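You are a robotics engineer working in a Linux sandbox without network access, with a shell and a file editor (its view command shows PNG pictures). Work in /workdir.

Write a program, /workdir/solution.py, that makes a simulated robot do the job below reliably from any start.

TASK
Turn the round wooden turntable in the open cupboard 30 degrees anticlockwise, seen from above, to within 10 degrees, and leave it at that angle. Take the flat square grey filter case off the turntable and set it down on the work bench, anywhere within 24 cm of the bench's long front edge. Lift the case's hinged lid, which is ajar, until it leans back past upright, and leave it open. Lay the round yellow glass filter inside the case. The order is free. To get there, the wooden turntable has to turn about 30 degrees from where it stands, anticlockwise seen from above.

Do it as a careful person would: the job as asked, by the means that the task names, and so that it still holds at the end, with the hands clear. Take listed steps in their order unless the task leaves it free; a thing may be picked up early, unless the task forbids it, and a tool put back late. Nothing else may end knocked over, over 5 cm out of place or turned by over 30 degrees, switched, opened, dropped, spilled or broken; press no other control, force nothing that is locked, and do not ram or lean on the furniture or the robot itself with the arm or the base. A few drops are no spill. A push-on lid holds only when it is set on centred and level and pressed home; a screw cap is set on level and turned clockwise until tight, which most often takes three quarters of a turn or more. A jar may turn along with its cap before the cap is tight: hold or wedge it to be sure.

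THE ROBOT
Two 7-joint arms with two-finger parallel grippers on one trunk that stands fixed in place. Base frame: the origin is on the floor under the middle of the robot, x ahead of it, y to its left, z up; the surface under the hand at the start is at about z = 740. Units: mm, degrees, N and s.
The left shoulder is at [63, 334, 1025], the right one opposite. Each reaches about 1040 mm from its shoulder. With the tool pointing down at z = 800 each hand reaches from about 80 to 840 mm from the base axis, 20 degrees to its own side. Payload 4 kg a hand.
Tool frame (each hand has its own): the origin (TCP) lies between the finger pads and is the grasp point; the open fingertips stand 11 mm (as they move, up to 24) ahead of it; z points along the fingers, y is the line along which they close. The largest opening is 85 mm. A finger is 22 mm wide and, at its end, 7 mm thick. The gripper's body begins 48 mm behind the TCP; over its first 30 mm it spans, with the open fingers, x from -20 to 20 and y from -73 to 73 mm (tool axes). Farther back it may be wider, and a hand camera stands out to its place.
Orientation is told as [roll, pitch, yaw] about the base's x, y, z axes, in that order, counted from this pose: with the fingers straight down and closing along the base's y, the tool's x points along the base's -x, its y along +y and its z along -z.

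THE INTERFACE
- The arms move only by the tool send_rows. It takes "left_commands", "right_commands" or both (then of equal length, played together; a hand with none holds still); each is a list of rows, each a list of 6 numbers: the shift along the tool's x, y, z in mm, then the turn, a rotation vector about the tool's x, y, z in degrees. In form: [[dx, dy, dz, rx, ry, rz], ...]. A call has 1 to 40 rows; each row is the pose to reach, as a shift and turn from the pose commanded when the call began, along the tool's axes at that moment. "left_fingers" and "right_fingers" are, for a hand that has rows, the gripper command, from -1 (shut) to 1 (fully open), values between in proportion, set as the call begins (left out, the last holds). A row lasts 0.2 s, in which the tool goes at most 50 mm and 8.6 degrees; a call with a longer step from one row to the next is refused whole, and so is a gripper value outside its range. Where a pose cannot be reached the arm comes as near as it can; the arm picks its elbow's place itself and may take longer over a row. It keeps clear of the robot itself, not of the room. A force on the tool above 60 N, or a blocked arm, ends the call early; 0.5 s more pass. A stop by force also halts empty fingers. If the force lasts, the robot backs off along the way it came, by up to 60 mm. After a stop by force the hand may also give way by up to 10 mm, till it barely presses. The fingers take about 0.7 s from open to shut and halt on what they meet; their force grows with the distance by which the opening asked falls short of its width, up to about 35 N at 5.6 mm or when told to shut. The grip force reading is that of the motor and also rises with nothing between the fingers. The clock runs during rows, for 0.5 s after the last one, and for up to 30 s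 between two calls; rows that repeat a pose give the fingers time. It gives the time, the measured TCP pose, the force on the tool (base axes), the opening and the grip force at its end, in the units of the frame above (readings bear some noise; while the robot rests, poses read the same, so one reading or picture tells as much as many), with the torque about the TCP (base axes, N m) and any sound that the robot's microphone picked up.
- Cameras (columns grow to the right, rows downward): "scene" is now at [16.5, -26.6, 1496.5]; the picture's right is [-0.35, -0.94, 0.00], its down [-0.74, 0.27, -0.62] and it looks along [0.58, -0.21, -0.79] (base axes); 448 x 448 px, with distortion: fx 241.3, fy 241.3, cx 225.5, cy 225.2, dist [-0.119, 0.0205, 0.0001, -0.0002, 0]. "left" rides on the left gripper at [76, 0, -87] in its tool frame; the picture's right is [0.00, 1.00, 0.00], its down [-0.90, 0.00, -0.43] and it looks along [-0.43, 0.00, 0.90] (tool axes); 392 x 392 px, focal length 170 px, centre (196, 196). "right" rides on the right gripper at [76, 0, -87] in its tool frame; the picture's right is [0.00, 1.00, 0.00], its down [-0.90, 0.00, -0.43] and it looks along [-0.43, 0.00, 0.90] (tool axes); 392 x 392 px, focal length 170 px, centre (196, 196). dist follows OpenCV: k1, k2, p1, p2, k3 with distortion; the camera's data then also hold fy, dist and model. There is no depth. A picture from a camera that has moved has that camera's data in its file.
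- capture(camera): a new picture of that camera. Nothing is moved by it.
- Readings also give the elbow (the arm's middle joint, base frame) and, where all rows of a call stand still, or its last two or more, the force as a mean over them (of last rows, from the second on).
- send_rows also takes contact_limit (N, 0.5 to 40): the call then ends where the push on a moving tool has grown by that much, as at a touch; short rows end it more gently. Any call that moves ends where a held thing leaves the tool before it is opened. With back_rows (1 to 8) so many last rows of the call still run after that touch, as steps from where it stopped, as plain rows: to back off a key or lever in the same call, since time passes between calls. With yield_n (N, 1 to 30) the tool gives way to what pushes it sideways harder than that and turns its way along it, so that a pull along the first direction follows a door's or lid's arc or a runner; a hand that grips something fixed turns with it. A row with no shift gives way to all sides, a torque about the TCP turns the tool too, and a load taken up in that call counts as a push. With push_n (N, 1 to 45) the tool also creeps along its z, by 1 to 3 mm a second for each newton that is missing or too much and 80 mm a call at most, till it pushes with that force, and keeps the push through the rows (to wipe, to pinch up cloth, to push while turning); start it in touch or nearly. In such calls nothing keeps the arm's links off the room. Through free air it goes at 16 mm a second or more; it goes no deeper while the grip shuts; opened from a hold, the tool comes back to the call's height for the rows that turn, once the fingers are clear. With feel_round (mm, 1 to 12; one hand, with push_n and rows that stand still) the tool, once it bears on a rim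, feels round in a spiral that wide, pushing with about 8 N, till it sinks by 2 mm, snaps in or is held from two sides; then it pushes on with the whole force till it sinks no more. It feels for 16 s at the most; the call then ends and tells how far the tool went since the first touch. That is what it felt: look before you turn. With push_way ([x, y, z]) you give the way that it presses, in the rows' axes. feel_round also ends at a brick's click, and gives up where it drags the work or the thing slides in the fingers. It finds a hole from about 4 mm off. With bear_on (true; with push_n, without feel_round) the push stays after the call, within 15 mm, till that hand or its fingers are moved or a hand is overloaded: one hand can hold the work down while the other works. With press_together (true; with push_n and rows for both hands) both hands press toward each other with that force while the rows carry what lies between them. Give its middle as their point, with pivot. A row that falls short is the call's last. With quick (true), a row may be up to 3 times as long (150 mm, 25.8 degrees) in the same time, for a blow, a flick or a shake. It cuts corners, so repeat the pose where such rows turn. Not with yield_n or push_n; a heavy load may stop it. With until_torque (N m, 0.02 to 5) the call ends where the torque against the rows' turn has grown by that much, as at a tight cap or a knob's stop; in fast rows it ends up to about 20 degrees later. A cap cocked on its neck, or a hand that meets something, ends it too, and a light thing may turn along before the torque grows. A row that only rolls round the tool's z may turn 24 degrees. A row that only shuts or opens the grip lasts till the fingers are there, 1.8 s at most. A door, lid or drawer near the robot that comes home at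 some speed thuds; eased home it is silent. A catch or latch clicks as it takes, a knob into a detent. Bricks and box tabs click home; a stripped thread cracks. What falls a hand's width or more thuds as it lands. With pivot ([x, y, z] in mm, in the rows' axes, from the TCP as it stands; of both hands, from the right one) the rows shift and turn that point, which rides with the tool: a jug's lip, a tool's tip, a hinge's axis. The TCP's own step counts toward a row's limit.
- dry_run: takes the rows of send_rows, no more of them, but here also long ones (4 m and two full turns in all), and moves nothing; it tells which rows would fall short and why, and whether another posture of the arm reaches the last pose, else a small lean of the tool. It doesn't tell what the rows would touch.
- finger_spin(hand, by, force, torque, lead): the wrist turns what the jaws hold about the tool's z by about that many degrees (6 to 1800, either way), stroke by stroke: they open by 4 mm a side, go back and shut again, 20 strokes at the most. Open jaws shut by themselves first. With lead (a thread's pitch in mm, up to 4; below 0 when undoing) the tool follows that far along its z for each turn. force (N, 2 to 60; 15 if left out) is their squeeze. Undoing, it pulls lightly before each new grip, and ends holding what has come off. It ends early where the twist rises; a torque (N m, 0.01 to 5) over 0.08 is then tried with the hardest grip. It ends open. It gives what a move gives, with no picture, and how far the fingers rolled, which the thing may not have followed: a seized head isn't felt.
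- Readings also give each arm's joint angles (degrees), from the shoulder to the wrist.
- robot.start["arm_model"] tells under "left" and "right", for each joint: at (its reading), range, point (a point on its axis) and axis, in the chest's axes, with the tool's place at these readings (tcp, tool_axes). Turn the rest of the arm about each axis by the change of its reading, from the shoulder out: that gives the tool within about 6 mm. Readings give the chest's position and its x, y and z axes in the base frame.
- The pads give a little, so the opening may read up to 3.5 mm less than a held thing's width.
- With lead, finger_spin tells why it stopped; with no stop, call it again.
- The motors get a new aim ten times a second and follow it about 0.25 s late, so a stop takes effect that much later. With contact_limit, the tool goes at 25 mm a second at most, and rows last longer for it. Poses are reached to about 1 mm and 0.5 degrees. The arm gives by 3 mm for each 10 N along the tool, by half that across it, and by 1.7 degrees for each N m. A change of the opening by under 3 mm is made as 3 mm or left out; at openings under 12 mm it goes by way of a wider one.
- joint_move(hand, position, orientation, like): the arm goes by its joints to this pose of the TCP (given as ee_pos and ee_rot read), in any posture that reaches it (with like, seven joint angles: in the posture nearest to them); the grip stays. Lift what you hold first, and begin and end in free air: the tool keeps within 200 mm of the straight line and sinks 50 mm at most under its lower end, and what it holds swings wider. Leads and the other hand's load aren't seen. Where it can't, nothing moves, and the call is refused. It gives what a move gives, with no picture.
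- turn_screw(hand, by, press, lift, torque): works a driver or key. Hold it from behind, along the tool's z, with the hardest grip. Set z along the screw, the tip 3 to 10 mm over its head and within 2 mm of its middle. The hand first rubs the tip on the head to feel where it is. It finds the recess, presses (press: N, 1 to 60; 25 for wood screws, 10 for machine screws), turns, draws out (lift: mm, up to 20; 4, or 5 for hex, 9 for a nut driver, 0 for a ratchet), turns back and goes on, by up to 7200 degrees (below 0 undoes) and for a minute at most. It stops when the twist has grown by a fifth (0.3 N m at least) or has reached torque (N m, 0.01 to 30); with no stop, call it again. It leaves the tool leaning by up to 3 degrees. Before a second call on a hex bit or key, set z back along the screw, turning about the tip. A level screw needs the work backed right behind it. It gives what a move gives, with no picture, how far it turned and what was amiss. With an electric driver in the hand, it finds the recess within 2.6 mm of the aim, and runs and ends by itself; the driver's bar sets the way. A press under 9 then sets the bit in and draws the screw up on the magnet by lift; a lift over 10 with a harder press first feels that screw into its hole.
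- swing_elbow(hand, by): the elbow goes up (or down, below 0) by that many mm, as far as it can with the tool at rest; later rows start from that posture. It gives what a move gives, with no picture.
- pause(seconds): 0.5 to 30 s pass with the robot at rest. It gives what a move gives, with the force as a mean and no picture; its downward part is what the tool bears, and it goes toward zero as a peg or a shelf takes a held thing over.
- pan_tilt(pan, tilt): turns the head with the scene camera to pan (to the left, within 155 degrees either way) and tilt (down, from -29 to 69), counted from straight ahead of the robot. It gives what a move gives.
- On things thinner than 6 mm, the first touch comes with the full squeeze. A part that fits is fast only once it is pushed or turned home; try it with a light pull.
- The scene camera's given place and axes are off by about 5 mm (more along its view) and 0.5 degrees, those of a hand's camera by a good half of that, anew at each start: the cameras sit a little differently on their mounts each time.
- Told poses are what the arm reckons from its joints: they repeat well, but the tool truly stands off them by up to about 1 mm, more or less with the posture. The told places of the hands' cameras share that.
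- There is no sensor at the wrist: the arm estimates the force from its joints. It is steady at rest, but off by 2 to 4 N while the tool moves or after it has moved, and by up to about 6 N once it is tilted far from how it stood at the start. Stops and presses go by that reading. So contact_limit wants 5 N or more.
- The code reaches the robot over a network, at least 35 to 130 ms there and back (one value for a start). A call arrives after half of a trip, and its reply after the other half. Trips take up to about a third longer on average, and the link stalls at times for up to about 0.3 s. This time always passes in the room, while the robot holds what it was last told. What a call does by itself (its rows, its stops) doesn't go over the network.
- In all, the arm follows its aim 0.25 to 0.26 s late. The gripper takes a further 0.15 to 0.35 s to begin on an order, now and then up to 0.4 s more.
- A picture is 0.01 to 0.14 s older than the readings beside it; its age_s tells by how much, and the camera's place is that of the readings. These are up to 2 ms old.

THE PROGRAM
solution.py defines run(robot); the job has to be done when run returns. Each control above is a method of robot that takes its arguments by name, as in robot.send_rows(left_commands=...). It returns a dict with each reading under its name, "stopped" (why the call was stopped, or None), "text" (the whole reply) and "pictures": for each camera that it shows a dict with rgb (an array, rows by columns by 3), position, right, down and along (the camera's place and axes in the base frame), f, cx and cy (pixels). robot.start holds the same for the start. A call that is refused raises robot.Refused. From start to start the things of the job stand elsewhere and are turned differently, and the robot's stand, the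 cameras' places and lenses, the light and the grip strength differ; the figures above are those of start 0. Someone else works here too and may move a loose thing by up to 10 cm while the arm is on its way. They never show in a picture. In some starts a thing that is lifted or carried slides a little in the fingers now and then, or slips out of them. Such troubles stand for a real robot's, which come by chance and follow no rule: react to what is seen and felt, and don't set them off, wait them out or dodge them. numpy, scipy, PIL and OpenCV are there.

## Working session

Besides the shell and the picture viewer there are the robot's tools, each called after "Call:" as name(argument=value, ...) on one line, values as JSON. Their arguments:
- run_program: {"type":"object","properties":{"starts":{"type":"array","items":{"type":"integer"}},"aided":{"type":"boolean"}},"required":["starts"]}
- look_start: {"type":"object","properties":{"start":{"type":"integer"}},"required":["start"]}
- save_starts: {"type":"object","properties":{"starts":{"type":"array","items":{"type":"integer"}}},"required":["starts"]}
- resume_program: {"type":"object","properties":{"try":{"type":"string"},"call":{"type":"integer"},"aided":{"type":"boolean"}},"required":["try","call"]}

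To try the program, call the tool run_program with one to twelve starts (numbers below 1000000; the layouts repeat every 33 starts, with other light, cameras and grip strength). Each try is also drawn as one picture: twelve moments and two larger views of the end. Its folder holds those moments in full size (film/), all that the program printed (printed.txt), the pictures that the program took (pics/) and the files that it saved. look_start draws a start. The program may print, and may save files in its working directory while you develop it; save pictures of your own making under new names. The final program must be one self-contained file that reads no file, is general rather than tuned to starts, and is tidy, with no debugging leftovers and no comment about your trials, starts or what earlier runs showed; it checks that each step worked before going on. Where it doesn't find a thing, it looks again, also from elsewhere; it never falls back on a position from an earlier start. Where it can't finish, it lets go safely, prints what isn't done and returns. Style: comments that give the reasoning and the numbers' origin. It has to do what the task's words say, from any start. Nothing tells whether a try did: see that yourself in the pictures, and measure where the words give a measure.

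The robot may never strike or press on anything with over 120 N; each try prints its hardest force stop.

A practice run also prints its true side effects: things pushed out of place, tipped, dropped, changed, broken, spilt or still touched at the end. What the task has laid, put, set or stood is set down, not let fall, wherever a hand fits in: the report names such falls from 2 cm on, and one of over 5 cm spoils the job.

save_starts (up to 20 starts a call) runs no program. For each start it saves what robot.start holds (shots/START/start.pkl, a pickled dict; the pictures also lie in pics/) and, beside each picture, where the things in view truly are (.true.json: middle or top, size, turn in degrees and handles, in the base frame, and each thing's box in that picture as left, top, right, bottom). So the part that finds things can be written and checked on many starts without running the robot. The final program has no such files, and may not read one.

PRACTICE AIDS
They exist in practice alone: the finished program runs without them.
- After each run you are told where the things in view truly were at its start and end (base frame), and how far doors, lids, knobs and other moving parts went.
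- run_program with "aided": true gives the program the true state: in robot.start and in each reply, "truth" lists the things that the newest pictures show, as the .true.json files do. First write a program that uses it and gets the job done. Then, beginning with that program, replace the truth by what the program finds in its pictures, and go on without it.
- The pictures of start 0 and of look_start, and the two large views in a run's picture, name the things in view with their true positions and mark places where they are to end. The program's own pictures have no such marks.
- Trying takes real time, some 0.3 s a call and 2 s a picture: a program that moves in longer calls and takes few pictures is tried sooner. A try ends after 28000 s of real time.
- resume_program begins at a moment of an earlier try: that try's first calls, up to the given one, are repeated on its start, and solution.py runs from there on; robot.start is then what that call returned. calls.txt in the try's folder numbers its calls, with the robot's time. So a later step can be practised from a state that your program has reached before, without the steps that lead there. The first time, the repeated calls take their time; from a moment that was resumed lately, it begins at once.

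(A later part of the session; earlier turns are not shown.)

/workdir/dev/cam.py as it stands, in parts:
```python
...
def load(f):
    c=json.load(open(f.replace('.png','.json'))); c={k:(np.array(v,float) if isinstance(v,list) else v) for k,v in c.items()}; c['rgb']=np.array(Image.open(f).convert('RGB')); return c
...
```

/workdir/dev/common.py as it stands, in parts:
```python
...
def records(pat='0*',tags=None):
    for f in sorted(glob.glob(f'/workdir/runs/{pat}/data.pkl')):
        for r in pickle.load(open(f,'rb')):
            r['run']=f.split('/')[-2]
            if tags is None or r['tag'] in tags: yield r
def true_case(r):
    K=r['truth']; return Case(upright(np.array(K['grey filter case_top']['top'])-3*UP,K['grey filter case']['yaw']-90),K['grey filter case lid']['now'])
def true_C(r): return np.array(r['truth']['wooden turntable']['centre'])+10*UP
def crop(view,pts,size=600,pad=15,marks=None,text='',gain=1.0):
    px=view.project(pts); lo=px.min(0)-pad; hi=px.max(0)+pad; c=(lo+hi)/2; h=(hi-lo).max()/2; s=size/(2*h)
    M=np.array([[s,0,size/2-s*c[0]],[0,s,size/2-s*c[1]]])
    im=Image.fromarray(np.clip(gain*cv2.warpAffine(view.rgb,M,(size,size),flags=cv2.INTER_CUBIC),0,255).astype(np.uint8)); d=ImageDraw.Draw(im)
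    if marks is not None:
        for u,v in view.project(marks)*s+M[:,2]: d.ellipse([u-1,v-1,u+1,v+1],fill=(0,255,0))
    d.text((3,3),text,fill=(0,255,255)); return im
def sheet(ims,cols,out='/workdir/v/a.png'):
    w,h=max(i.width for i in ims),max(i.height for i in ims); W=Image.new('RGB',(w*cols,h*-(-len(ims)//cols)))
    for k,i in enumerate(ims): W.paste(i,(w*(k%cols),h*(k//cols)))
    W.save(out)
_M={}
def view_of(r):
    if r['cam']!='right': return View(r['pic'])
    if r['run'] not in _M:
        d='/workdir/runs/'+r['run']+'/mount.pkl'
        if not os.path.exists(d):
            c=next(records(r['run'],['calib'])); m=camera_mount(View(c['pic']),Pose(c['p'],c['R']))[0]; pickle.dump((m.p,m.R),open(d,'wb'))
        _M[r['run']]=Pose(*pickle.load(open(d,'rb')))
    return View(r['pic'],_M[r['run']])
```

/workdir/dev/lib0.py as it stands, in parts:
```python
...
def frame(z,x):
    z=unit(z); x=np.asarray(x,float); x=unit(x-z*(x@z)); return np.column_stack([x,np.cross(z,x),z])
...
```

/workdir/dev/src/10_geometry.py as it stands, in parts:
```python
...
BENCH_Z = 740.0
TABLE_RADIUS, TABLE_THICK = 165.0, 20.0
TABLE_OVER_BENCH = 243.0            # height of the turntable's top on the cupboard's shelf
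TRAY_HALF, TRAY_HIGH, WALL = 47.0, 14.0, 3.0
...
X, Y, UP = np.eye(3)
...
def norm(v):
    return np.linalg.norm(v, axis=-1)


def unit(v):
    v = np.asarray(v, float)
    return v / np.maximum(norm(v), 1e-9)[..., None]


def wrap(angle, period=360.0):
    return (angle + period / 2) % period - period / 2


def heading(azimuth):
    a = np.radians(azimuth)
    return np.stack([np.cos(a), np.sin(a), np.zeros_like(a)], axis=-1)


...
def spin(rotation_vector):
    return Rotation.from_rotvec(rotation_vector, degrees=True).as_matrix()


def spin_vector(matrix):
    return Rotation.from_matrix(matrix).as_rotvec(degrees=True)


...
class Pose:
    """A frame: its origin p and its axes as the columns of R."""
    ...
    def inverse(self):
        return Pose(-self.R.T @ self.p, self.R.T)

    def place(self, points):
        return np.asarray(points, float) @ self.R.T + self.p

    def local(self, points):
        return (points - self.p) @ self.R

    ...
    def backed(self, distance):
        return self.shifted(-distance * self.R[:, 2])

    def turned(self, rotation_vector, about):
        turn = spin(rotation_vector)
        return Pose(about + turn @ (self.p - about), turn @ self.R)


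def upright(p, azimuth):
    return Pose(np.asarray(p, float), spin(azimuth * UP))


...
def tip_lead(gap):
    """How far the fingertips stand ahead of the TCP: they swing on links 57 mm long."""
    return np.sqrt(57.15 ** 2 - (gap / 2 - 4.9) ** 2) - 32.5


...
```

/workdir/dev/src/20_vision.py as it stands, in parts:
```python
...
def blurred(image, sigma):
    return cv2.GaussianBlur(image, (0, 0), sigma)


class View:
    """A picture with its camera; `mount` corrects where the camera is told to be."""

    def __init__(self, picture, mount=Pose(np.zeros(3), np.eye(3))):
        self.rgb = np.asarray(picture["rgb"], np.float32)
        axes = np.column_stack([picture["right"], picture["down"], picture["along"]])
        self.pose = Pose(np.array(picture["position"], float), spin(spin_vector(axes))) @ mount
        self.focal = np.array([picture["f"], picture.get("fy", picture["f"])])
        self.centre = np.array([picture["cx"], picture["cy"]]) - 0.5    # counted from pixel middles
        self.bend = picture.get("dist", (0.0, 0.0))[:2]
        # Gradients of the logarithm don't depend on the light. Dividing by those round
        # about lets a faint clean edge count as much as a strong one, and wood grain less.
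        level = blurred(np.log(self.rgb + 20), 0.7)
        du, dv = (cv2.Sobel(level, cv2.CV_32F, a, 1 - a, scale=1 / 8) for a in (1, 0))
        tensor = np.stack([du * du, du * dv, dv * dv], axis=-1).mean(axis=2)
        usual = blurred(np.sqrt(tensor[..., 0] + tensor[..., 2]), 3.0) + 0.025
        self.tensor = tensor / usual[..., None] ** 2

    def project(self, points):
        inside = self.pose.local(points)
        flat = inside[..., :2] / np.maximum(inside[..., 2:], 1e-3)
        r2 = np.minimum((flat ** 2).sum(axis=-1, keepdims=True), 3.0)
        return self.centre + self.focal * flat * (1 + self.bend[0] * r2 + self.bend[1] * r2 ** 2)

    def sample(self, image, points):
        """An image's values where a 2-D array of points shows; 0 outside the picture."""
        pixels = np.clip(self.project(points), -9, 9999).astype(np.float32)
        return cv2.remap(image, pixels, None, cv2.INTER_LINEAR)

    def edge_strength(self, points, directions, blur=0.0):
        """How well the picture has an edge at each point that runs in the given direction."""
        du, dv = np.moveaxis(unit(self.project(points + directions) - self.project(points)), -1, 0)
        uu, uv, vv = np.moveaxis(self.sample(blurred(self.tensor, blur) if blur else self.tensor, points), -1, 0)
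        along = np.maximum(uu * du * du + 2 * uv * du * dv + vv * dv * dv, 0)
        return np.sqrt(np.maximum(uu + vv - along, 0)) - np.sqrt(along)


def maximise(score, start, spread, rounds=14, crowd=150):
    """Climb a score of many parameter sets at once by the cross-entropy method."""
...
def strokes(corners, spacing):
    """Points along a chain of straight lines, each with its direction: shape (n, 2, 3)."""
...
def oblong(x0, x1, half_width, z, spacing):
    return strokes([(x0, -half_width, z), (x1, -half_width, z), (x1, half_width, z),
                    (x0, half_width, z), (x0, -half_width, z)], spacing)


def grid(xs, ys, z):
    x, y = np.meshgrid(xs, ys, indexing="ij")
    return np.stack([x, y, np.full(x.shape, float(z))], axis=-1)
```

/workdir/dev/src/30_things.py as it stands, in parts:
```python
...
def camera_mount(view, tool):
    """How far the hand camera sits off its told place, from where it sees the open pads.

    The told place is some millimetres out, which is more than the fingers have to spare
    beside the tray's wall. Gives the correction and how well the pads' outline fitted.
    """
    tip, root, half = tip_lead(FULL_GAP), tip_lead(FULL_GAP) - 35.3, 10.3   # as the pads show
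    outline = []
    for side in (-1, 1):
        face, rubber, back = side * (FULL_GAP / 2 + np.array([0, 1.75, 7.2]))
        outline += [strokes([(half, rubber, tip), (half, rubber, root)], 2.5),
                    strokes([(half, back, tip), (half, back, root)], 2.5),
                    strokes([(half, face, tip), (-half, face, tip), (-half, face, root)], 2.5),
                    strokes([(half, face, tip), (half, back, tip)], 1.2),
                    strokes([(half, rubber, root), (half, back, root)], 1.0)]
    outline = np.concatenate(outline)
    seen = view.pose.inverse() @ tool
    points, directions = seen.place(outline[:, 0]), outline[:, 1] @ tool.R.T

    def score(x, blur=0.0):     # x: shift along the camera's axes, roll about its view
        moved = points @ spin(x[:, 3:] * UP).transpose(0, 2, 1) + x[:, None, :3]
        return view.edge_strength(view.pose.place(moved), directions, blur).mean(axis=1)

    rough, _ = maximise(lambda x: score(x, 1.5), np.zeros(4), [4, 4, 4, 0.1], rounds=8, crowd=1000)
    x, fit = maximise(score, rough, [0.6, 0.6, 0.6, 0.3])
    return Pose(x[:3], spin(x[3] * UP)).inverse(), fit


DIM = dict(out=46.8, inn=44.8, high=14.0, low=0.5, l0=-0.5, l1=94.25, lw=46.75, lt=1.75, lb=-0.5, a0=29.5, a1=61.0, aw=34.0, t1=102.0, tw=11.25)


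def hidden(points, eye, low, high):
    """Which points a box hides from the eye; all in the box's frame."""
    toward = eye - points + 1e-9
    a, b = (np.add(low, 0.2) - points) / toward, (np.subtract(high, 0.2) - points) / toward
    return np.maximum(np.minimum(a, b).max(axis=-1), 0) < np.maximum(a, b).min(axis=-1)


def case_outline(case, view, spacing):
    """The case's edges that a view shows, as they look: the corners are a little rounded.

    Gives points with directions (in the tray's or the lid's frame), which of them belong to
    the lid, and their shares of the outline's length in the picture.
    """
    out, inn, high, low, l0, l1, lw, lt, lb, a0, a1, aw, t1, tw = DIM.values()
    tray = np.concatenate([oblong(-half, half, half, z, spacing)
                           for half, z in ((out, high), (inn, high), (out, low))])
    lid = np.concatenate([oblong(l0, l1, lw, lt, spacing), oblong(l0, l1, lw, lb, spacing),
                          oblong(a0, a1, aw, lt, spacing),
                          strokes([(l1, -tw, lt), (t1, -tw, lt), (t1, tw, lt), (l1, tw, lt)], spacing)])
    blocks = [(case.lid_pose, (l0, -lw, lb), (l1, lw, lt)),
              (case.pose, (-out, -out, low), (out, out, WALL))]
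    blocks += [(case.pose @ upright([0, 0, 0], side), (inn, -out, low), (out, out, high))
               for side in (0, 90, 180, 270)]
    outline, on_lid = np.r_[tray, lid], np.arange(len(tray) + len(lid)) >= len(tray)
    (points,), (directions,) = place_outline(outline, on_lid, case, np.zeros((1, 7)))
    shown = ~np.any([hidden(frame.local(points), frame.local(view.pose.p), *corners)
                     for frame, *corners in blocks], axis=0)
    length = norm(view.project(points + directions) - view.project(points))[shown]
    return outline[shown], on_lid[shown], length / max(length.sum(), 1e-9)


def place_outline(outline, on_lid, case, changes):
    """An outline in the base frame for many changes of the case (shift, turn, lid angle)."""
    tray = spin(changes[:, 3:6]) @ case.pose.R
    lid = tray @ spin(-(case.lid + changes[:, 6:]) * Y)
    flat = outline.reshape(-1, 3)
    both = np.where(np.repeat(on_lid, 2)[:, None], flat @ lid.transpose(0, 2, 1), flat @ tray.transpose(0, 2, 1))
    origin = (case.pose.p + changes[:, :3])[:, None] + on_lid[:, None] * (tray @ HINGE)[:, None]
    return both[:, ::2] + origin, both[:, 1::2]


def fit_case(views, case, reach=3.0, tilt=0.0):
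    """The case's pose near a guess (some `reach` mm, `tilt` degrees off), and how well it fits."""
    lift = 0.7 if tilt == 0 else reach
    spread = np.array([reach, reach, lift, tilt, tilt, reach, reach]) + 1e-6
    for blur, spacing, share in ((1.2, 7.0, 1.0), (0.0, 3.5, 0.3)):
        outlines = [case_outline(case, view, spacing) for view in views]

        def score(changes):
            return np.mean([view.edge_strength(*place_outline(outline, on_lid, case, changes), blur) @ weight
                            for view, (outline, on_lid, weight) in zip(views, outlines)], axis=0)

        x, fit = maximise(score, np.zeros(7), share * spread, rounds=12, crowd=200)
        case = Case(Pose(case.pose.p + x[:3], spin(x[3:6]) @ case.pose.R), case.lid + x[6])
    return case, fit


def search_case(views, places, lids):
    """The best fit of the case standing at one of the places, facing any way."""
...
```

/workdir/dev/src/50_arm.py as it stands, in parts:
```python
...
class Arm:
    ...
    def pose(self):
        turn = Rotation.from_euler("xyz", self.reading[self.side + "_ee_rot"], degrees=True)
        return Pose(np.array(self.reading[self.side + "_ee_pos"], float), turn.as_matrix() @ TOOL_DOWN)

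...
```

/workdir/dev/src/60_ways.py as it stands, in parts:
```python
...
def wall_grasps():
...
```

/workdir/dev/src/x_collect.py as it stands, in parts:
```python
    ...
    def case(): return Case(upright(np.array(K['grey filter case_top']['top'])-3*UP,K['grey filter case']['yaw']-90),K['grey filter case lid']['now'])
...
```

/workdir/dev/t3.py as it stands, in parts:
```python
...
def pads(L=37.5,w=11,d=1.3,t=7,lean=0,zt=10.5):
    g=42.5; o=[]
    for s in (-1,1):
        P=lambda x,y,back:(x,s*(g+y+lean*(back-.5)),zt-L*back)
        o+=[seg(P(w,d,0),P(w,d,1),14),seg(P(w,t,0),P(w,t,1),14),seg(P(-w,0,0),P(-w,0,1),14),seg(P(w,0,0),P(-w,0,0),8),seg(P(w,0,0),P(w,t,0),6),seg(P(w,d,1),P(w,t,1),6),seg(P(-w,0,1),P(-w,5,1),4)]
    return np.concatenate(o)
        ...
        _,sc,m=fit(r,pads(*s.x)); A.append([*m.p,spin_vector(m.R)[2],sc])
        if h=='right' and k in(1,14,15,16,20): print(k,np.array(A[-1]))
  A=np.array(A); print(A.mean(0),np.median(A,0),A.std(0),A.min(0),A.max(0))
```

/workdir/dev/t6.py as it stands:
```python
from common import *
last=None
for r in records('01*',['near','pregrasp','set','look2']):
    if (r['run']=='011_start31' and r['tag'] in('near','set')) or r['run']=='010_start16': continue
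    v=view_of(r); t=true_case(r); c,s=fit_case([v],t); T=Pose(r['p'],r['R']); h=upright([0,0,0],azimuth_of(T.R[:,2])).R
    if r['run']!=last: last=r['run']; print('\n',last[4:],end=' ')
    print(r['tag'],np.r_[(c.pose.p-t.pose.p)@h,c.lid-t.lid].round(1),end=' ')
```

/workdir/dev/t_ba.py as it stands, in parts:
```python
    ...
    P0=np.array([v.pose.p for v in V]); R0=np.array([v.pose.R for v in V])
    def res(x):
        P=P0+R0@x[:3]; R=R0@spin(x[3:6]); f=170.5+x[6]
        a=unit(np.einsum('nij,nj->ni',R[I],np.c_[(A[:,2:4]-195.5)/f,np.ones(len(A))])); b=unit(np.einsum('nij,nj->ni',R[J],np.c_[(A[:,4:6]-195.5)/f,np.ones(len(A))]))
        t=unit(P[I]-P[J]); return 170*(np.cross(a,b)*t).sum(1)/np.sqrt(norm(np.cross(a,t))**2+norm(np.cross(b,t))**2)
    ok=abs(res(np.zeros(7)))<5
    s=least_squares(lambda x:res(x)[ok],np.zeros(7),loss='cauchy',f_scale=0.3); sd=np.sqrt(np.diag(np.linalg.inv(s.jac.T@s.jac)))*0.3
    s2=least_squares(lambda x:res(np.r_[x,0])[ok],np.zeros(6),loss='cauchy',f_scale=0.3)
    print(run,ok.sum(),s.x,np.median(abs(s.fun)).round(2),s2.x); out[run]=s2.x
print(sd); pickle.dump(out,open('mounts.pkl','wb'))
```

```bash
cd /workdir/dev && cat > t7.py <<'E'
from common import *
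ims=[]
for r in records('01*',['near','grasped','low']):
    if r['run'] in('011_start31','010_start16'): continue
    v=view_of(r); t=true_case(r); c,s=fit_case([v],t,3,3 if r['tag']=='low' else 0); T=Pose(r['p'],r['R'])
    print(r['run'][4:] if r['tag']=='near' else '   ',r['tag'],'true',T.local(t.pose.p).round(1),'seen',T.local(c.pose.p).round(1),round(s,2),round(c.tilt,1),r['truth']['grey filter case']['tilt'])
    if r['run'] in('011_start23','011_start15') and r['tag']!='low':
        o,l,w=case_outline(c,v,5); P=place_outline(o,l,c,np.zeros((1,7)))[0][0]
        g=r['gap']/2; z=tip_lead(r['gap']); F=T.place(np.concatenate([strokes([(10.3,s*(g+1.75),z-35),(10.3,s*(g+1.75),z),(10.3,s*(g+7.2),z),(10.3,s*(g+7.2),z-35)],3) for s in(1,-1)])[:,0])
        ims.append(crop(v,np.r_[P,F],560,8,np.r_[P,F],r['run']+r['tag'],1.3))
sheet(ims,4)
E
time python3 t7.py
```

```text
start1 near true [ -6.4 -45.2  88.1] seen [ -5.7 -44.8  89.4] 1.12 0.0 0
    grasped true [ -7.3 -44.5  43.4] seen [ -6.9 -45.1  44.3] 1.0 0.0 0
    low true [ -9.9 -45.8  44.1] seen [-10.  -45.6  44.2] 0.78 5.4 6
start14 near true [ -5.8 -44.9  88.3] seen [ -6.8 -45.4  88.4] 0.96 0.0 0
    grasped true [ -5.7 -45.9  43.3] seen [ -6.4 -46.3  42.5] 0.82 0.0 0
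    low true [ -7.5 -45.7  43.3] seen [ -8.2 -46.   44.1] 0.86 2.4 3
start15 near true [-4.5 45.5 87.6] seen [-3.3 43.4 88.2] 1.02 0.0 0
    grasped true [-6.7 45.4 43.6] seen [-5.3 43.5 44. ] 0.96 0.0 0
    low true [-7.7 45.1 43.7] seen [-6.3 44.6 45.9] 0.83 0.4 0
start16 near true [ -6.4 -45.1  87.5] seen [ -6.3 -45.5  88.9] 1.06 0.0 0
    grasped true [ -6.1 -46.   43.4] seen [ -5.5 -45.5  44.9] 0.93 0.0 0
start20 near true [ -6.2 -44.8  88.4] seen [ -3.  -43.6  87.9] 0.97 0.0 0
    grasped true [ -5.9 -45.6  42.2] seen [ -3.2 -45.   42.2] 0.81 0.0 0
    low true [ -5.7 -46.3  41.4] seen [ -5.3 -44.2  42.9] 0.84 1.5 0
start23 near true [ -6.2 -45.7  88.2] seen [ -5.1 -43.   90.4] 0.9 0.0 0
    grasped true [ -6.4 -46.8  42.3] seen [ -5.  -43.6  44.7] 0.77 0.0 0
start32 near true [-5.9 46.  88. ] seen [-6.4 43.7 87.3] 1.0 0.0 0
    grasped true [-5.7 45.2 42.1] seen [-6.2 43.4 42.2] 0.84 0.0 0
    low true [-5.4 45.2 43.6] seen [-6.1 43.3 43.4] 0.67 0.8 1
start9 near true [ -6.4 -46.   88. ] seen [ -5.  -44.2  88.2] 1.04 0.0 0
    grasped true [ -5.5 -45.4  42.9] seen [ -4.1 -43.9  43.2] 0.94 0.0 0
    low true [ -5.2 -45.8  42.6] seen [ -6.7 -45.4  44.1] 0.95 1.2 1
real	0m8.890s
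user	0m8.979s
sys	0m0.098s
```

View /workdir/v/a.png

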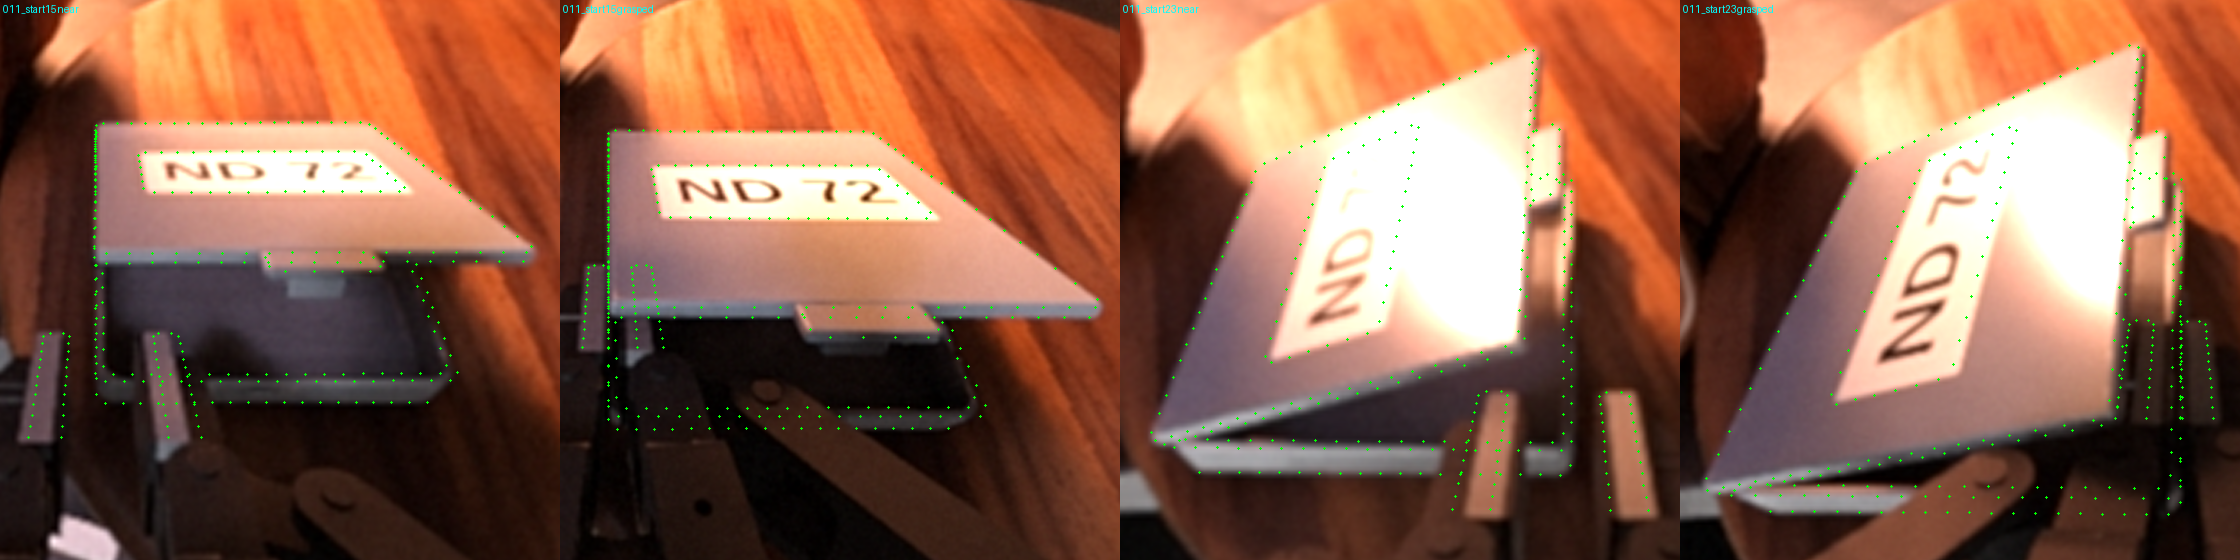

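```bash
cd /workdir/dev && cat > t8.py <<'E'
from common import *
last=None
for r in records('01*',['calib','look2','pregrasp','near','set','prelid','postlid']):
    if r['run'] in('010_start16',): continue
    v=view_of(r); T=Pose(r['p'],r['R']); g=r['gap']/2; z=tip_lead(r['gap']); o=[]
    for s in (-1,1):
        M=strokes([(10.3,s*(g+1.75),z-35.3),(10.3,s*(g+1.75),z),(10.3,s*(g+7.2),z),(10.3,s*(g+7.2),z-35.3),(10.3,s*(g+1.75),z-35.3)],1.5)
        x,f=maximise(lambda x:v.edge_strength(T.place(M[:,0]+np.c_[0*x[:,0],x][:,None]),M[:,1]@T.R.T).mean(1),[0,0],[1,1]); o+=[x[0]]
    if r['run']!=last: last=r['run']; print('\n',last[4:],end=' ')
    print(r['tag'],np.r_[o,x[1]].round(1),end=' ')
E
time python3 t8.py
```

```text
 start1 calib [-0.2  0.  -0. ] look2 [0.8 0.5 0.6] look2 [1.4 1.1 0.5] pregrasp [0.8 0.2 0. ] near [ 0.7  0.4 -0. ] set [-0.1 -0.4 -0. ] prelid [-0.3 -0.2  1.5] postlid [0.7 0.7 0.9] 
 start14 calib [ 0.1 -0.2  0.1] look2 [-0.4 -1.6 -2.7] pregrasp [-0.5 -1.6 -3.7] near [-0.5 -1.4 -3.1] set [-0.5 -1.3 -2.3] prelid [-0.4 -1.  -0.4] postlid [ 0.8 -0.  -1.1] 
 start15 calib [ 0.  -0.2  0.1] look2 [-1.6 -1.8  1.1] pregrasp [-1.3 -1.7 -0. ] near [-1.7 -2.1  0.8] set [-0.6 -0.7  1.1] prelid [-1.  -1.3  0.6] postlid [0.4 0.3 0.6] 
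 start16 calib [-0.   0.1  0. ] look2 [-0.6 -1.2  0.4] pregrasp [-0.2 -0.9  0.4] near [-0.1 -0.7 -0.1] 
 start20 calib [ 0.1 -0.2  0. ] look2 [0.6 1.  2.1] look2 [0.9 1.  1.5] pregrasp [0.3 0.2 1. ] near [0.5 0.6 1.2] set [1.2 0.8 0.1] 
 start23 calib [ 0.  -0.1 -0.2] look2 [ 2.3  1.5 -0.1] pregrasp [2.  1.4 0.3] near [1.7 1.2 0.3] 
 start31 calib [-0.1  0.  -0.2] look2 [-0.5 -0.7 -0.5] pregrasp [-0.6 -1.2 -1.1] near [-0.9 -1.5 -1.2] set [-0.  -0.6 -0.4] 
 start32 calib [ 0.2 -0.1  0.1] look2 [-1.2 -2.3 -3.1] pregrasp [-1.1 -2.2 -2.5] near [-1.2 -2.2 -2.8] set [-1.2 -1.7 -0.8] prelid [-0.7 -1.  -0.2] postlid [ 0.4 -0.2 -1.2] 
 start9 calib [0. 0. 0.] look2 [ 2.7  2.  -0.7] look2 [ 1.9  1.4 -0.8] pregrasp [1.4 1.3 0.4] near [1.6 1.3 0.2] set [ 1.1  0.5 -1.6] prelid [ 1.6  1.4 -0.6] postlid [1.7 1.7 1.5] 
real	0m3.875s
user	0m3.954s
sys	0m0.120s
```

```bash
cd /workdir/dev && python3 - <<'E'
s=open('t_ba.py').read()
a=s.index("    def res(x):")
s=s[:a]+'''    def res(x):
        P=P0+R0@x[:3]+x[6:9]; R=spin(x[9:12])@R0@spin(x[3:6]); f=170.5
        a=unit(np.einsum('nij,nj->ni',R[I],np.c_[(A[:,2:4]-195.5)/f,np.ones(len(A))])); b=unit(np.einsum('nij,nj->ni',R[J],np.c_[(A[:,4:6]-195.5)/f,np.ones(len(A))]))
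        t=unit(P[I]-P[J]); return 170*(np.cross(a,b)*t).sum(1)/np.sqrt(norm(np.cross(a,t))**2+norm(np.cross(b,t))**2)
    ok=abs(res(np.zeros(12)))<5; print(run,ok.sum(),end=' ')
    for m in ([1,1,0,0],[1,1,0,1]):
        m=np.repeat(m,3); s=least_squares(lambda x:np.r_[res(x*m)[ok],x*.3/np.repeat([10,2,10,2],3)],np.zeros(12),loss='cauchy',f_scale=0.3)
        print(round(s.cost,1),end=' ')
    print(s.x[[0,1,2,3,4,5,9,10,11]])
    if run=='011_start15':
        for r in rs:
            T=Pose(r['p'],r['R']).inverse()@View(r['pic']).pose; print('   ',r['tag'],T.p,spin_vector(T.R))
'''
open('t_ba2.py','w').write(s)
E
python3 t_ba2.py
```

```text
010_start1 1103 59.7 59.2 [-1.6  -0.07 -4.6  -0.01  0.27 -0.53 -0.06 -0.11 -0.26]
010_start16 381 15.4 15.3 [-5.44 -4.21  4.28  0.18 -0.31  0.28  0.32  0.14 -0.11]
011_start14 398 19.5 19.4 [-2.19  1.83 -2.26 -0.24  0.34  0.94  0.68 -0.35  1.08]
011_start15 345 15.1 15.0 [-3.69 -3.39 -6.18 -0.06  0.07  0.   -0.13 -0.06  0.36]
    calib [ 75.74   0.91 -86.57] [-20.   -19.94  88.41]
    look [ 75.91  -1.04 -85.89] [-19.98 -20.09  88.39]
    look2 [ 76.26  -0.6  -85.68] [-19.96 -20.04  88.45]
    pregrasp [ 76.11  -0.5  -85.94] [-20.04 -20.02  88.47]
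    near [ 76.38  -0.94 -86.2 ] [-19.98 -20.01  88.44]
    set [ 76.35   0.3  -85.78] [-19.96 -19.97  88.43]
    prelid [ 75.88  -0.18 -86.01] [-20.   -19.95  88.46]
    postlid [ 76.42   1.21 -86.69] [-20.02 -19.93  88.45]
    open [ 76.4    0.15 -85.76] [-19.86 -19.96  88.35]
011_start16 382 14.5 14.4 [-4.05  0.36  4.48  0.32 -0.18  0.18  0.06  0.11 -0.37]
011_start20 460 33.2 33.1 [-2.34 -2.68 -2.72 -0.2  -0.07 -0.59 -0.08 -0.23 -0.41]
011_start23 342 14.2 14.2 [-0.04  4.41 -0.89  0.01  0.23 -1.2   0.28 -0.06 -0.3 ]
011_start31 388 14.5 13.9 [ 6.12  1.85  5.83  0.02  0.19  0.89 -0.5  -0.21  0.68]
011_start32 288 13.7 13.4 [ 0.62 -0.72  0.11 -0.3   0.07  0.28 -0.05 -0.51  0.23]
011_start9 713 45.6 45.2 [ 0.09 -1.21  7.57 -0.22  0.08 -0.1   0.27  0.22 -0.78]
```

```bash
cd /workdir/dev && python3 - <<'E'
f='src/20_vision.py'; s=open(f).read()
s=s.replace('''"""A picture with its camera; `mount` corrects where the camera is told to be."""''','''"""A picture with its camera, which stands as told unless a better pose is given."""''')
s=s.replace("mount=Pose(np.zeros(3), np.eye(3))):","pose=None):").replace('self.pose = Pose(np.array(picture["position"], float), spin(spin_vector(axes))) @ mount','self.pose = pose or Pose(np.array(picture["position"], float), spin(spin_vector(axes)))')
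open(f,'w').write(s)
f='src/30_things.py'; s=open(f).read()
s=s.replace("return Pose(x[:3], spin(x[3] * UP)).inverse(), fit","return (Pose(x[:3], spin(x[3] * UP)) @ seen).inverse(), fit")
s=s.replace('"""How far the hand camera sits off its told place, from where it sees the open pads.','"""The hand camera\'s pose in the tool\'s frame, from where it sees the open pads.').replace("Gives the correction and how","Also gives how")
open(f,'w').write(s)
f='common.py'; s=open(f).read()
s=s.replace("View(r['pic'],_M[r['run']])","View(r['pic'],Pose(r['p'],r['R'])@_M[r['run']])"); open(f,'w').write(s)
E
rm ../runs/*/mount.pkl; python3 t6.py
```

```text
 start1 look2 [-0.4  1.1  1.5 -0.6] look2 [ 0.7  1.3  2.5 -1.8] pregrasp [ 0.   0.1  1.1 -0.2] near [ 0.9  0.2  0.7 -0.2] set [ 0.6 -0.1 -0.8  0.1] 
 start14 look2 [ 1.8  1.4 -1.  -1.9] pregrasp [ 0.4 -0.6  1.2 -1.3] near [ 0.9 -0.4 -0.2  0.3] set [ 2.1 -0.  -1.8  0.5] 
 start15 look2 [-0.4 -0.5  2.7 -1.5] pregrasp [ 0.2  0.6  2.2 -1. ] near [ 0.7  0.1  0.4 -0.2] set [ 2.  -0.6 -0.3 -0. ] 
 start16 look2 [-0.8 -0.6 -0.7  0.1] pregrasp [-0.2 -0.4  0.2 -0.1] near [ 0.5  0.  -0.3 -0.2] 
 start20 look2 [-2.1  0.   3.  -1. ] look2 [-0.4 -0.3  2.9 -2.2] pregrasp [-1.1 -1.   3.7 -1.5] near [ 0.1 -0.8  2.5 -1.2] set [ 2.4 -0.5 -0.6 -0.7] 
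 start23 look2 [ 1.4 -1.  -1.  -0.3] pregrasp [ 2.  -1.5  0.1  0.9] near [ 2.1 -1.6 -0.3  0.8] 
 start31 look2 [ 1.1  2.1  1.5 -1.3] pregrasp [ 0.5  0.4  0.3 -0.3] 
 start32 look2 [-2.2 -1.   3.3 -1.9] pregrasp [-0.1  0.8  1.4 -0.1] near [ 0.4  0.6  0.7 -0.1] set [ 0.9 -0.9  0.2 -0.4] 
 start9 look2 [-1.2  1.8  2.5  0. ] look2 [ 1.   1.7  1.2 -1.4] pregrasp [ 0.3 -0.1  1.8 -0.3] near [ 0.5 -0.3  1.1 -0.6] set [ 1.8  0.6 -1.3 -0.3] 
```

```bash
cd /workdir/dev && python3 - <<'E'
f='src/20_vision.py'; s=open(f).read()
a=s.index("        # Gradients of the logarithm"); b=s.index("        self.tensor = tensor")
s=s[:a]+'''        # The colour gradient's structure tensor. Dividing by the contrast round about lets
        # a faint clean edge count nearly as much as a strong one, and wood grain less.
        level = blurred(self.rgb, 0.6)
        du, dv = (cv2.Sobel(level, cv2.CV_32F, a, 1 - a, scale=1 / 8) for a in (1, 0))
        tensor = np.stack([du * du, du * dv, dv * dv], axis=-1).mean(axis=2)
        usual = blurred(np.sqrt(tensor[..., 0] + tensor[..., 2]) + 0.02 * level.mean(axis=2), 4.0) + 0.8
'''+s[b:]
open(f,'w').write(s)
s=open('t3.py').read().replace("if h=='right' and k in(1,14,15,16,20)","if 0"); open('t3.py','w').write(s)
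E
python3 t3.py
```

```text
[35.38 10.36  1.91  7.29  0.29] -1.8557979556305841 -1.63263100456894
010_start1 [ 0.11 -2.39 -4.48] [-0.    0.   -0.31] 2.04 [ 0.1  -1.83 -4.63] [ 0.34 -0.   -0.33]
011_start14 [-0.43  4.44 -3.11] [-0.    0.   -0.29] 1.73 [-0.47  4.8  -3.16] [ 0.22  0.02 -0.3 ]
011_start15 [-1.93 -1.35 -4.34] [ 0.    0.   -0.06] 1.82 [-1.76 -1.27 -4.35] [ 0.05 -0.07 -0.03]
011_start16 [-3.42 -1.12  5.69] [0.   0.   0.05] 2.03 [-3.49  0.45  5.15] [0.97 0.02 0.01]
011_start20 [-0.74 -1.32  0.87] [-0.    0.    0.16] 1.74 [-0.5  -1.41  0.91] [-0.06 -0.1   0.21]
011_start23 [0.93 0.99 0.79] [ 0.    0.   -0.37] 1.77 [1.31 2.23 0.43] [ 0.72 -0.17 -0.3 ]
011_start31 [-1.03 -0.37 -2.44] [-0.    0.    0.36] 1.98 [-0.99  0.95 -3.  ] [ 0.7  -0.07  0.27]
011_start32 [-1.58  2.01  2.08] [ 0.   -0.    0.01] 1.64 [-1.38  2.42  2.02] [ 0.26 -0.08  0.05]
011_start9 [-0.02 -2.93  2.84] [-0.    0.    0.06] 1.96 [-0.77 -2.75  2.82] [ 0.11  0.33 -0.08]
[-0.65 -0.24  0.14 -0.01  1.86] [-0.74 -0.56  0.24 -0.02  1.86] [1.63 1.99 3.09 0.24 0.17] [-3.92 -4.15 -5.54 -0.56  1.51] [2.94 4.81 9.46 0.59 2.23]
```

```bash
cd /workdir/dev && sed -i 's/- 35.3, 10.3 /- 35.4, 10.4 /; s/\[0, 1.75, 7.2\]/[0, 1.9, 7.3]/' src/30_things.py && rm ../runs/*/mount.pkl; cat > t9.py <<'E'
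from common import *
rs=[r for r in records('01*',['near','pregrasp','set','open','prelid','look2']) if not (r['run']=='011_start31' and r['tag'] in('near','set')) and r['run']!='010_start16']
# average picture on case planes
def avg(sel,pts,frame):
    A=[]
    for r in sel:
        v=view_of(r); c=fit_case([v],true_case(r),1.0)[0]; im=v.sample(v.rgb,frame(c).place(pts)); A.append(im/im.mean()*110)
    im=Image.fromarray(np.clip(np.mean(A,0),0,255).astype(np.uint8)); d=ImageDraw.Draw(im)
    for k in (60,60+470): d.line([k,0,k,590],fill=(0,255,0)); d.line([0,k,590,k],fill=(0,255,0))
    return im
g=np.arange(-59,59,.2); front=lambda r:r['run'] not in('011_start16','011_start23')
sheet([avg([r for r in rs if r['tag']=='open'],grid(g,g,14),lambda c:c.pose),avg([r for r in rs if r['tag'] in('near','set') and front(r)],grid(g,g,14),lambda c:c.pose),
 avg([r for r in rs if r['tag'] in('near','set','look2')],grid(g+47,g,1.75),lambda c:c.lid_pose)],3)
E
python3 t9.py
```

```text
(no output)
```

View /workdir/v/a.png

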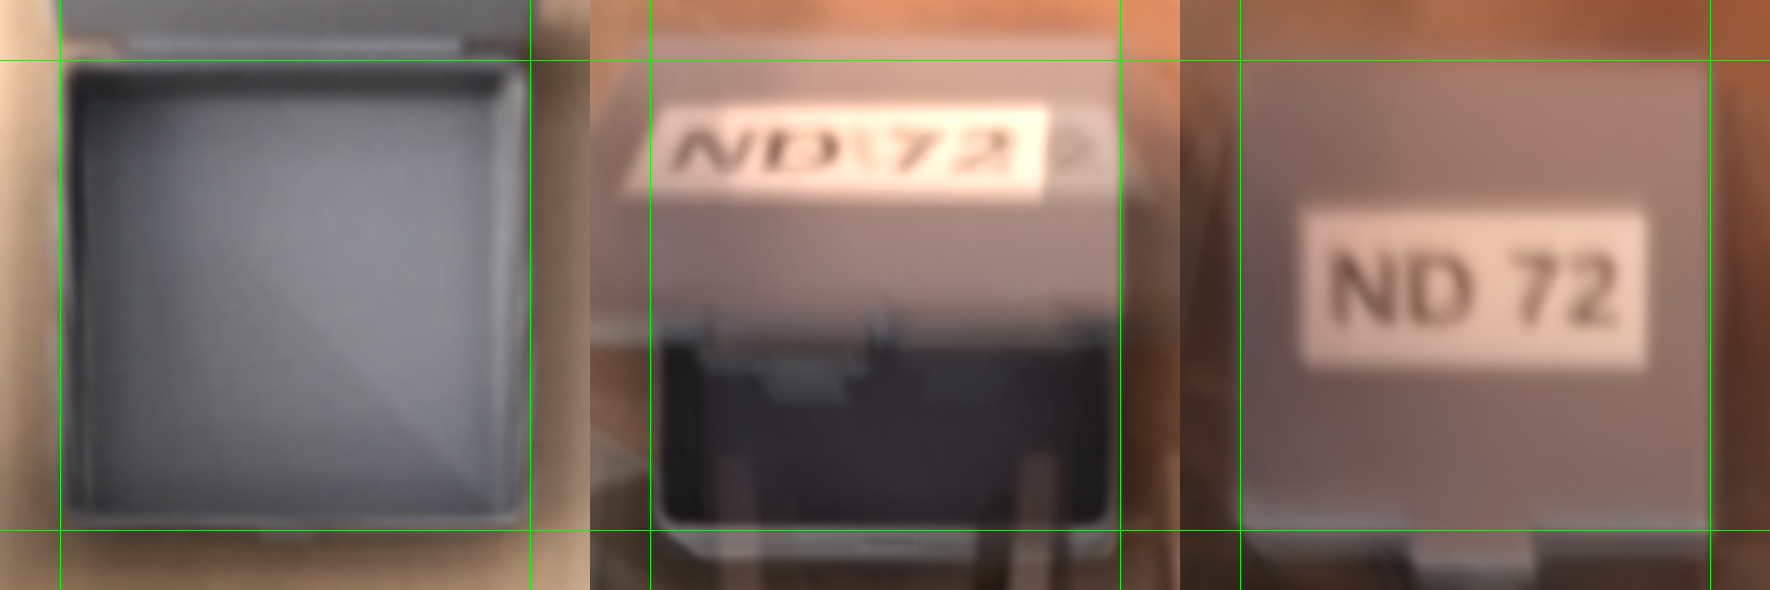

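```bash
cd /workdir/dev && python3 - <<'E'
f='src/30_things.py'; s=open(f).read()
s=s.replace("for half, z in ((out, high), (inn, high), (out, low))])","for half, z in RINGS])")
s=s.replace("lid = np.concatenate([oblong(l0, l1, lw, lt, spacing), oblong(l0, l1, lw, lb, spacing),","lid = np.concatenate([*(oblong(l0, l1, lw, z, spacing) for z in LIDS),")
s=s.replace("for view, (outline, on_lid, weight) in zip(views, outlines)], axis=0)","for view, (outline, on_lid, weight) in zip(views, outlines)], axis=0)")
s=s.replace("lift = 0.7 if","lift = LIFT if")
s=s.replace("def hidden","RINGS=((45.2,14),(46.8,0));LIDS=(1.75,-0.5);LIFT=0.7\ndef hidden")
s=s.replace("a0=29.5, a1=61.0, aw=34.0","a0=30.0, a1=61.3, aw=34.4").replace("inn=44.8","inn=45.2").replace("low=0.5","low=0.0")
open(f,'w').write(s)
E
cat > t10.py <<'E'
import common
from common import *
rs=[r for r in records('01*',['near','pregrasp','set','open']) if not (r['run']=='011_start31' and r['tag'] in('near','set')) and r['run']!='010_start16']
V=[view_of(r) for r in rs]
for rings,lids,lift in itertools.product([((45.2,14),(46.8,0)),((45.2,14),(46.8,0),(45,3))],[(1.75,-0.5),(1.75,-1.25)],[0,0.7]):
    common.RINGS,common.LIDS,common.LIFT=rings,lids,lift; DIM['lb']=lids[1]; E={}
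    for r,v in zip(rs,V):
        t=true_case(r); c,s=fit_case([v],t); T=Pose(r['p'],r['R'])
        g=min(wall_grasps(),key=lambda g:norm((t.pose@g).backed(60).p-T.p)).p
        E.setdefault(r['tag'].replace('pregrasp','near'),[]).append([*(c.pose.place(g)-t.pose.place(g))@T.R,c.lid-t.lid,s])
    print(len(rings),lids,lift,*[f"{k} {np.mean(e,0).round(1)}±{np.std(e,0).round(1)}" for k,e in E.items()])
E
time python3 t10.py
```

```text
2 (1.75, -0.5) 0 near [0.4 0.1 0.7 0.4 1.2]±[0.2 0.6 0.4 0.3 0.1] set [0.4 0.2 0.7 0.1 1. ]±[0.3 0.4 0.6 0.3 0.1] open [-1.6  0.4 -1.4  4.   1.3]±[0.6 0.9 0.5 1.5 0.2]
2 (1.75, -0.5) 0.7 near [ 1.1  0.1 -0.6  0.1  1.2]±[0.7 0.6 1.  0.5 0.1] set [0.6 0.1 0.1 0.1 1. ]±[0.4 0.3 0.7 0.3 0.1] open [-1.2  0.4  1.4  2.5  1.3]±[0.9 0.9 1.4 1.1 0.2]
2 (1.75, -1.25) 0 near [0.4 0.1 0.8 0.5 1.2]±[0.2 0.5 0.4 0.3 0.1] set [0.4 0.2 0.7 0.2 1. ]±[0.3 0.3 0.5 0.3 0.1] open [-1.7  0.4 -1.4  4.6  1.3]±[0.6 0.9 0.5 1.4 0.2]
2 (1.75, -1.25) 0.7 near [ 1.   0.1 -0.2  0.3  1.3]±[0.6 0.5 0.8 0.4 0.1] set [0.5 0.1 0.3 0.2 1. ]±[0.4 0.3 0.6 0.3 0.1] open [-1.2  0.4  1.5  2.9  1.3]±[0.9 0.9 1.4 1.  0.2]
3 (1.75, -0.5) 0 near [0.4 0.2 0.7 0.4 1.2]±[0.2 0.6 0.4 0.3 0.1] set [0.4 0.1 0.7 0.1 1. ]±[0.3 0.4 0.5 0.3 0.1] open [-1.6  0.  -1.3  3.8  1.2]±[0.4 0.9 0.3 1.3 0.1]
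3 (1.75, -0.5) 0.7 near [ 1.1  0.2 -0.6  0.1  1.2]±[0.6 0.6 0.9 0.5 0.1] set [0.6 0.2 0.2 0.1 1. ]±[0.4 0.4 0.4 0.3 0.1] open [-1.5 -0.1  0.2  3.2  1.2]±[0.6 1.  1.2 1.4 0.1]
3 (1.75, -1.25) 0 near [0.4 0.2 0.7 0.5 1.2]±[0.2 0.5 0.4 0.3 0.1] set [0.4 0.2 0.7 0.2 1. ]±[0.3 0.4 0.5 0.3 0.1] open [-1.6 -0.  -1.3  4.3  1.2]±[0.4 0.9 0.3 1.4 0.1]
3 (1.75, -1.25) 0.7 near [ 1.   0.2 -0.3  0.4  1.2]±[0.6 0.6 0.7 0.4 0.1] set [0.5 0.1 0.4 0.2 1. ]±[0.6 0.3 0.5 0.3 0.1] open [-1.5 -0.   0.4  3.7  1.2]±[0.6 0.9 1.2 1.4 0.1]
real	1m9.008s
user	1m8.920s
sys	0m0.164s
```

```bash
cd /workdir/dev && python3 - <<'E'
f='src/30_things.py'; s=open(f).read()
s=s[:s.index("DIM = dict")]+'''def hidden(points, eye, low, high):
    """Which points a box hides from the eye; all in the box's frame."""
    toward = eye - points + 1e-9
    a, b = (np.add(low, 0.2) - points) / toward, (np.subtract(high, 0.2) - points) / toward
    return np.maximum(np.minimum(a, b).max(axis=-1), 0) < np.maximum(a, b).min(axis=-1)


def case_outline(case, view, spacing):
    """The case's edges that a view shows.

    Gives points with directions (in the tray's or the lid's frame), which of them belong to
    the lid, and their shares of the outline's length in the picture. The sizes are those
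    that show in pictures: the rim is too thin for two edges and counts as one.
    """
    outer, rim, front, top, under = 46.8, 45.2, 94.3, 1.75, -1.25
    tray = np.r_[oblong(-rim, rim, rim, TRAY_HIGH, spacing), oblong(-outer, outer, outer, 0, spacing)]
    label = oblong(30.0, 61.3, 34.4, top, spacing)
    tab = strokes([(front, -11.5, top), (102, -11.5, top), (102, 11.5, top), (front, 11.5, top)], spacing)
    outline = np.r_[tray, oblong(-0.5, front, outer, top, spacing),
                    oblong(-0.5, front, outer, under, spacing), label, tab]
    on_lid = np.arange(len(outline)) >= len(tray)
    blocks = [(case.lid_pose, (-0.5, -outer, under), (front, outer, top)),
              (case.pose, (-outer, -outer, 0), (outer, outer, WALL))]
    blocks += [(case.pose @ upright([0, 0, 0], side), (rim, -outer, 0), (outer, outer, TRAY_HIGH))
               for side in (0, 90, 180, 270)]
    (points,), (directions,) = place_outline(outline, on_lid, case, np.zeros((1, 7)))
    shown = ~np.any([hidden(frame.local(points), frame.local(view.pose.p), *corners)
                     for frame, *corners in blocks], axis=0)
    length = norm(view.project(points + directions) - view.project(points))[shown]
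    return outline[shown], on_lid[shown], length / max(length.sum(), 1e-9)


'''+s[s.index("def place_outline"):]
s=s.replace("lift = LIFT if tilt == 0 else reach","lift = reach if tilt else 0.0       # a level case stays on what it stands on")
s+='''def fit_turntable(view, guess, reach):
    """The middle of the turntable's top near a guess, and how well its rim fits."""
    around = np.arange(0, 360, 2.0)
    rim, directions = guess + (TABLE_RADIUS - 1) * heading(around), heading(around + 90)

    def score(x, blur=0.0):
        return view.edge_strength(rim + np.c_[x, 0 * x[:, 0]][:, None], directions, blur).mean(axis=1)

    rough, _ = maximise(lambda x: score(x, 1.0), [0, 0], [reach, reach], rounds=6, crowd=600)
    x, fit = maximise(score, rough, [1.5, 1.5], rounds=8)
    return guess + [*x, 0], fit


def find_turntable(view):
    """The turntable anywhere at its height: a disc of its size that is redder than all else."""
    red, green = view.rgb[..., 0], view.rgb[..., 1]
    redness = np.clip(((red - green) / (red + green + 40) - 0.18) / 0.12, 0, 1)     # bench: 0.1
    places = grid(np.arange(400, 1300, 10), np.arange(-800, 800, 10), BENCH_Z + TABLE_OVER_BENCH)
    disc = cv2.getStructuringElement(cv2.MORPH_ELLIPSE, (33, 33)).astype(np.float32)
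    cover = cv2.filter2D(view.sample(redness, places), -1, disc / disc.sum())
    top, fit = fit_turntable(view, places.reshape(-1, 3)[cover.argmax()], 20)
    return top, fit, cover.max()


def grain_direction(view, top, case=None):
    """The azimuth in which the turntable's grain runs, which tells how far it has turned."""
    steps = np.arange(-150.0, 150.0, 1.5)
    places = top + grid(steps, steps, 0)
    wood = np.log(view.sample(view.rgb[..., :2].sum(axis=2), places) + 20)
    bare = norm(places - top) < 140
    for frame, half, high in ((case.pose, 55, 20), (case.lid_pose @ upright([48, 0, 0], 0), 60, 5)) if case else ():
        bare &= ~hidden(frame.local(places), frame.local(view.pose.p), (-half, -half, -5), (half, half, high))
    streaks = np.clip(wood - blurred(wood, 5), -0.1, 0.1)[bare]
    # Summed along the right direction the streaks add up; along any other they cancel.
    azimuths = np.arange(0, 180, 0.5)
    across = (places - top)[bare] @ heading(azimuths + 90).T
    power = [(np.bincount(((row + 150) / 2).astype(int), streaks) ** 2).sum() for row in across.T]
    power = ndimage.gaussian_filter1d(power, 1.5, mode="wrap")
    return azimuths[power.argmax()], power.max() / np.median(power)


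'''
open(f,'w').write(s)
E
cat > t11.py <<'E'
from common import *
A=[]
for k in range(33):
    S=pickle.load(open(f'../shots/{k}/start.pkl','rb')); import json
    T=json.load(open(f'../shots/{k}/pics/000_scene.true.json')); T=T['things'] if isinstance(T,dict) else T
    C=np.array([t for t in T if t['name']=='wooden turntable'][0]['centre'])+10*UP
    top,fit,cov=find_turntable(View(S['pictures']['scene'])); A.append([*(top-C)[:2],fit,cov])
A=np.array(A); print(A.mean(0),A.std(0),A.min(0),A.max(0))
E={}
for r in records('01*',['look','look2','prerim','postrim','out']):
    v=view_of(r); C=true_C(r); top,fit=fit_turntable(v,C+[12,-9,0],15); g,q=grain_direction(v,top,true_case(r))
    e=[*(top-C)[:2],fit,wrap(g-r['truth']['wooden turntable']['now'],180),q]
    if r['tag'][:4]=='look':
        st=np.arange(-150,151,6.); P=(C+grid(st,st,0)).reshape(-1,3); P=P[norm(P-C)<150]; t0=time.time()
        c,s=search_case([v],P,[25]); t=true_case(r); e+=[norm(c.pose.p-t.pose.p),wrap(c.facing-t.facing),s,time.time()-t0]
    E.setdefault(r['tag'],[]).append(e)
for k,e in E.items(): print(k,len(e),'\n ',np.mean(e,0),'\n ',np.min(e,0),'\n ',np.max(e,0))
E
time python3 t11.py
```

```text
[-6.23  5.9   0.74  0.67] [19.18  5.91  0.08  0.1 ] [-45.46  -6.42   0.59   0.47] [70.66 22.96  0.89  0.82]
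look 13 
  [-9.51  1.29  0.84 17.58 44.1  49.99  1.04  1.09  2.66] 
  [-13.02  -1.44   0.59  17.1   30.75   0.6  -11.37   0.83   2.47] 
  [  0.7    2.93   1.11  18.    64.43 193.46  21.53   1.39   2.85]
look2 13 
  [-2.85  1.07  0.84 17.58 39.86  1.96 -0.1   1.15  2.53] 
  [-10.23  -1.53   0.66  17.1   25.5    0.6   -1.     1.05   2.34] 
  [ 0.75  3.76  1.06 18.   57.47  3.8   0.35  1.31  2.95]
prerim 3 
  [ 18.82  -4.72   0.56 -39.    90.24] 
  [  5.81 -24.61   0.48 -39.5   71.39] 
  [ 32.5   12.79   0.69 -38.5  109.01]
postrim 3 
  [ 23.75  -8.22   0.64 -39.63  85.97] 
  [ 16.43 -11.73   0.59 -40.8   77.07] 
  [ 27.84  -6.34   0.69 -38.9   93.96]
out 10 
  [-6.32  1.17  0.72 15.76 49.35] 
  [-12.49  -2.62   0.51   0.    26.76] 
  [ 1.04  6.62  0.94 18.   77.16]
real	1m25.600s
user	1m29.360s
sys	0m2.097s
```

```bash
cd /workdir/dev && cat > t12.py <<'E'
from common import *
ims=[]
for run,tag in (('011_start20','look'),('011_start14','look2'),('010_start1','prerim'),('011_start20','survey')):
    r=next(records(run,[tag])); C=true_C(r); a=np.arange(0,360,4.); P=np.r_[C+165*heading(a),C+165*heading(a[30:60])-20*UP]
    ims.append(crop(view_of(r),P,600,15,P,run+tag,1.2))
sheet(ims,4)
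E
python3 t12.py
```

```text
(no output)
```

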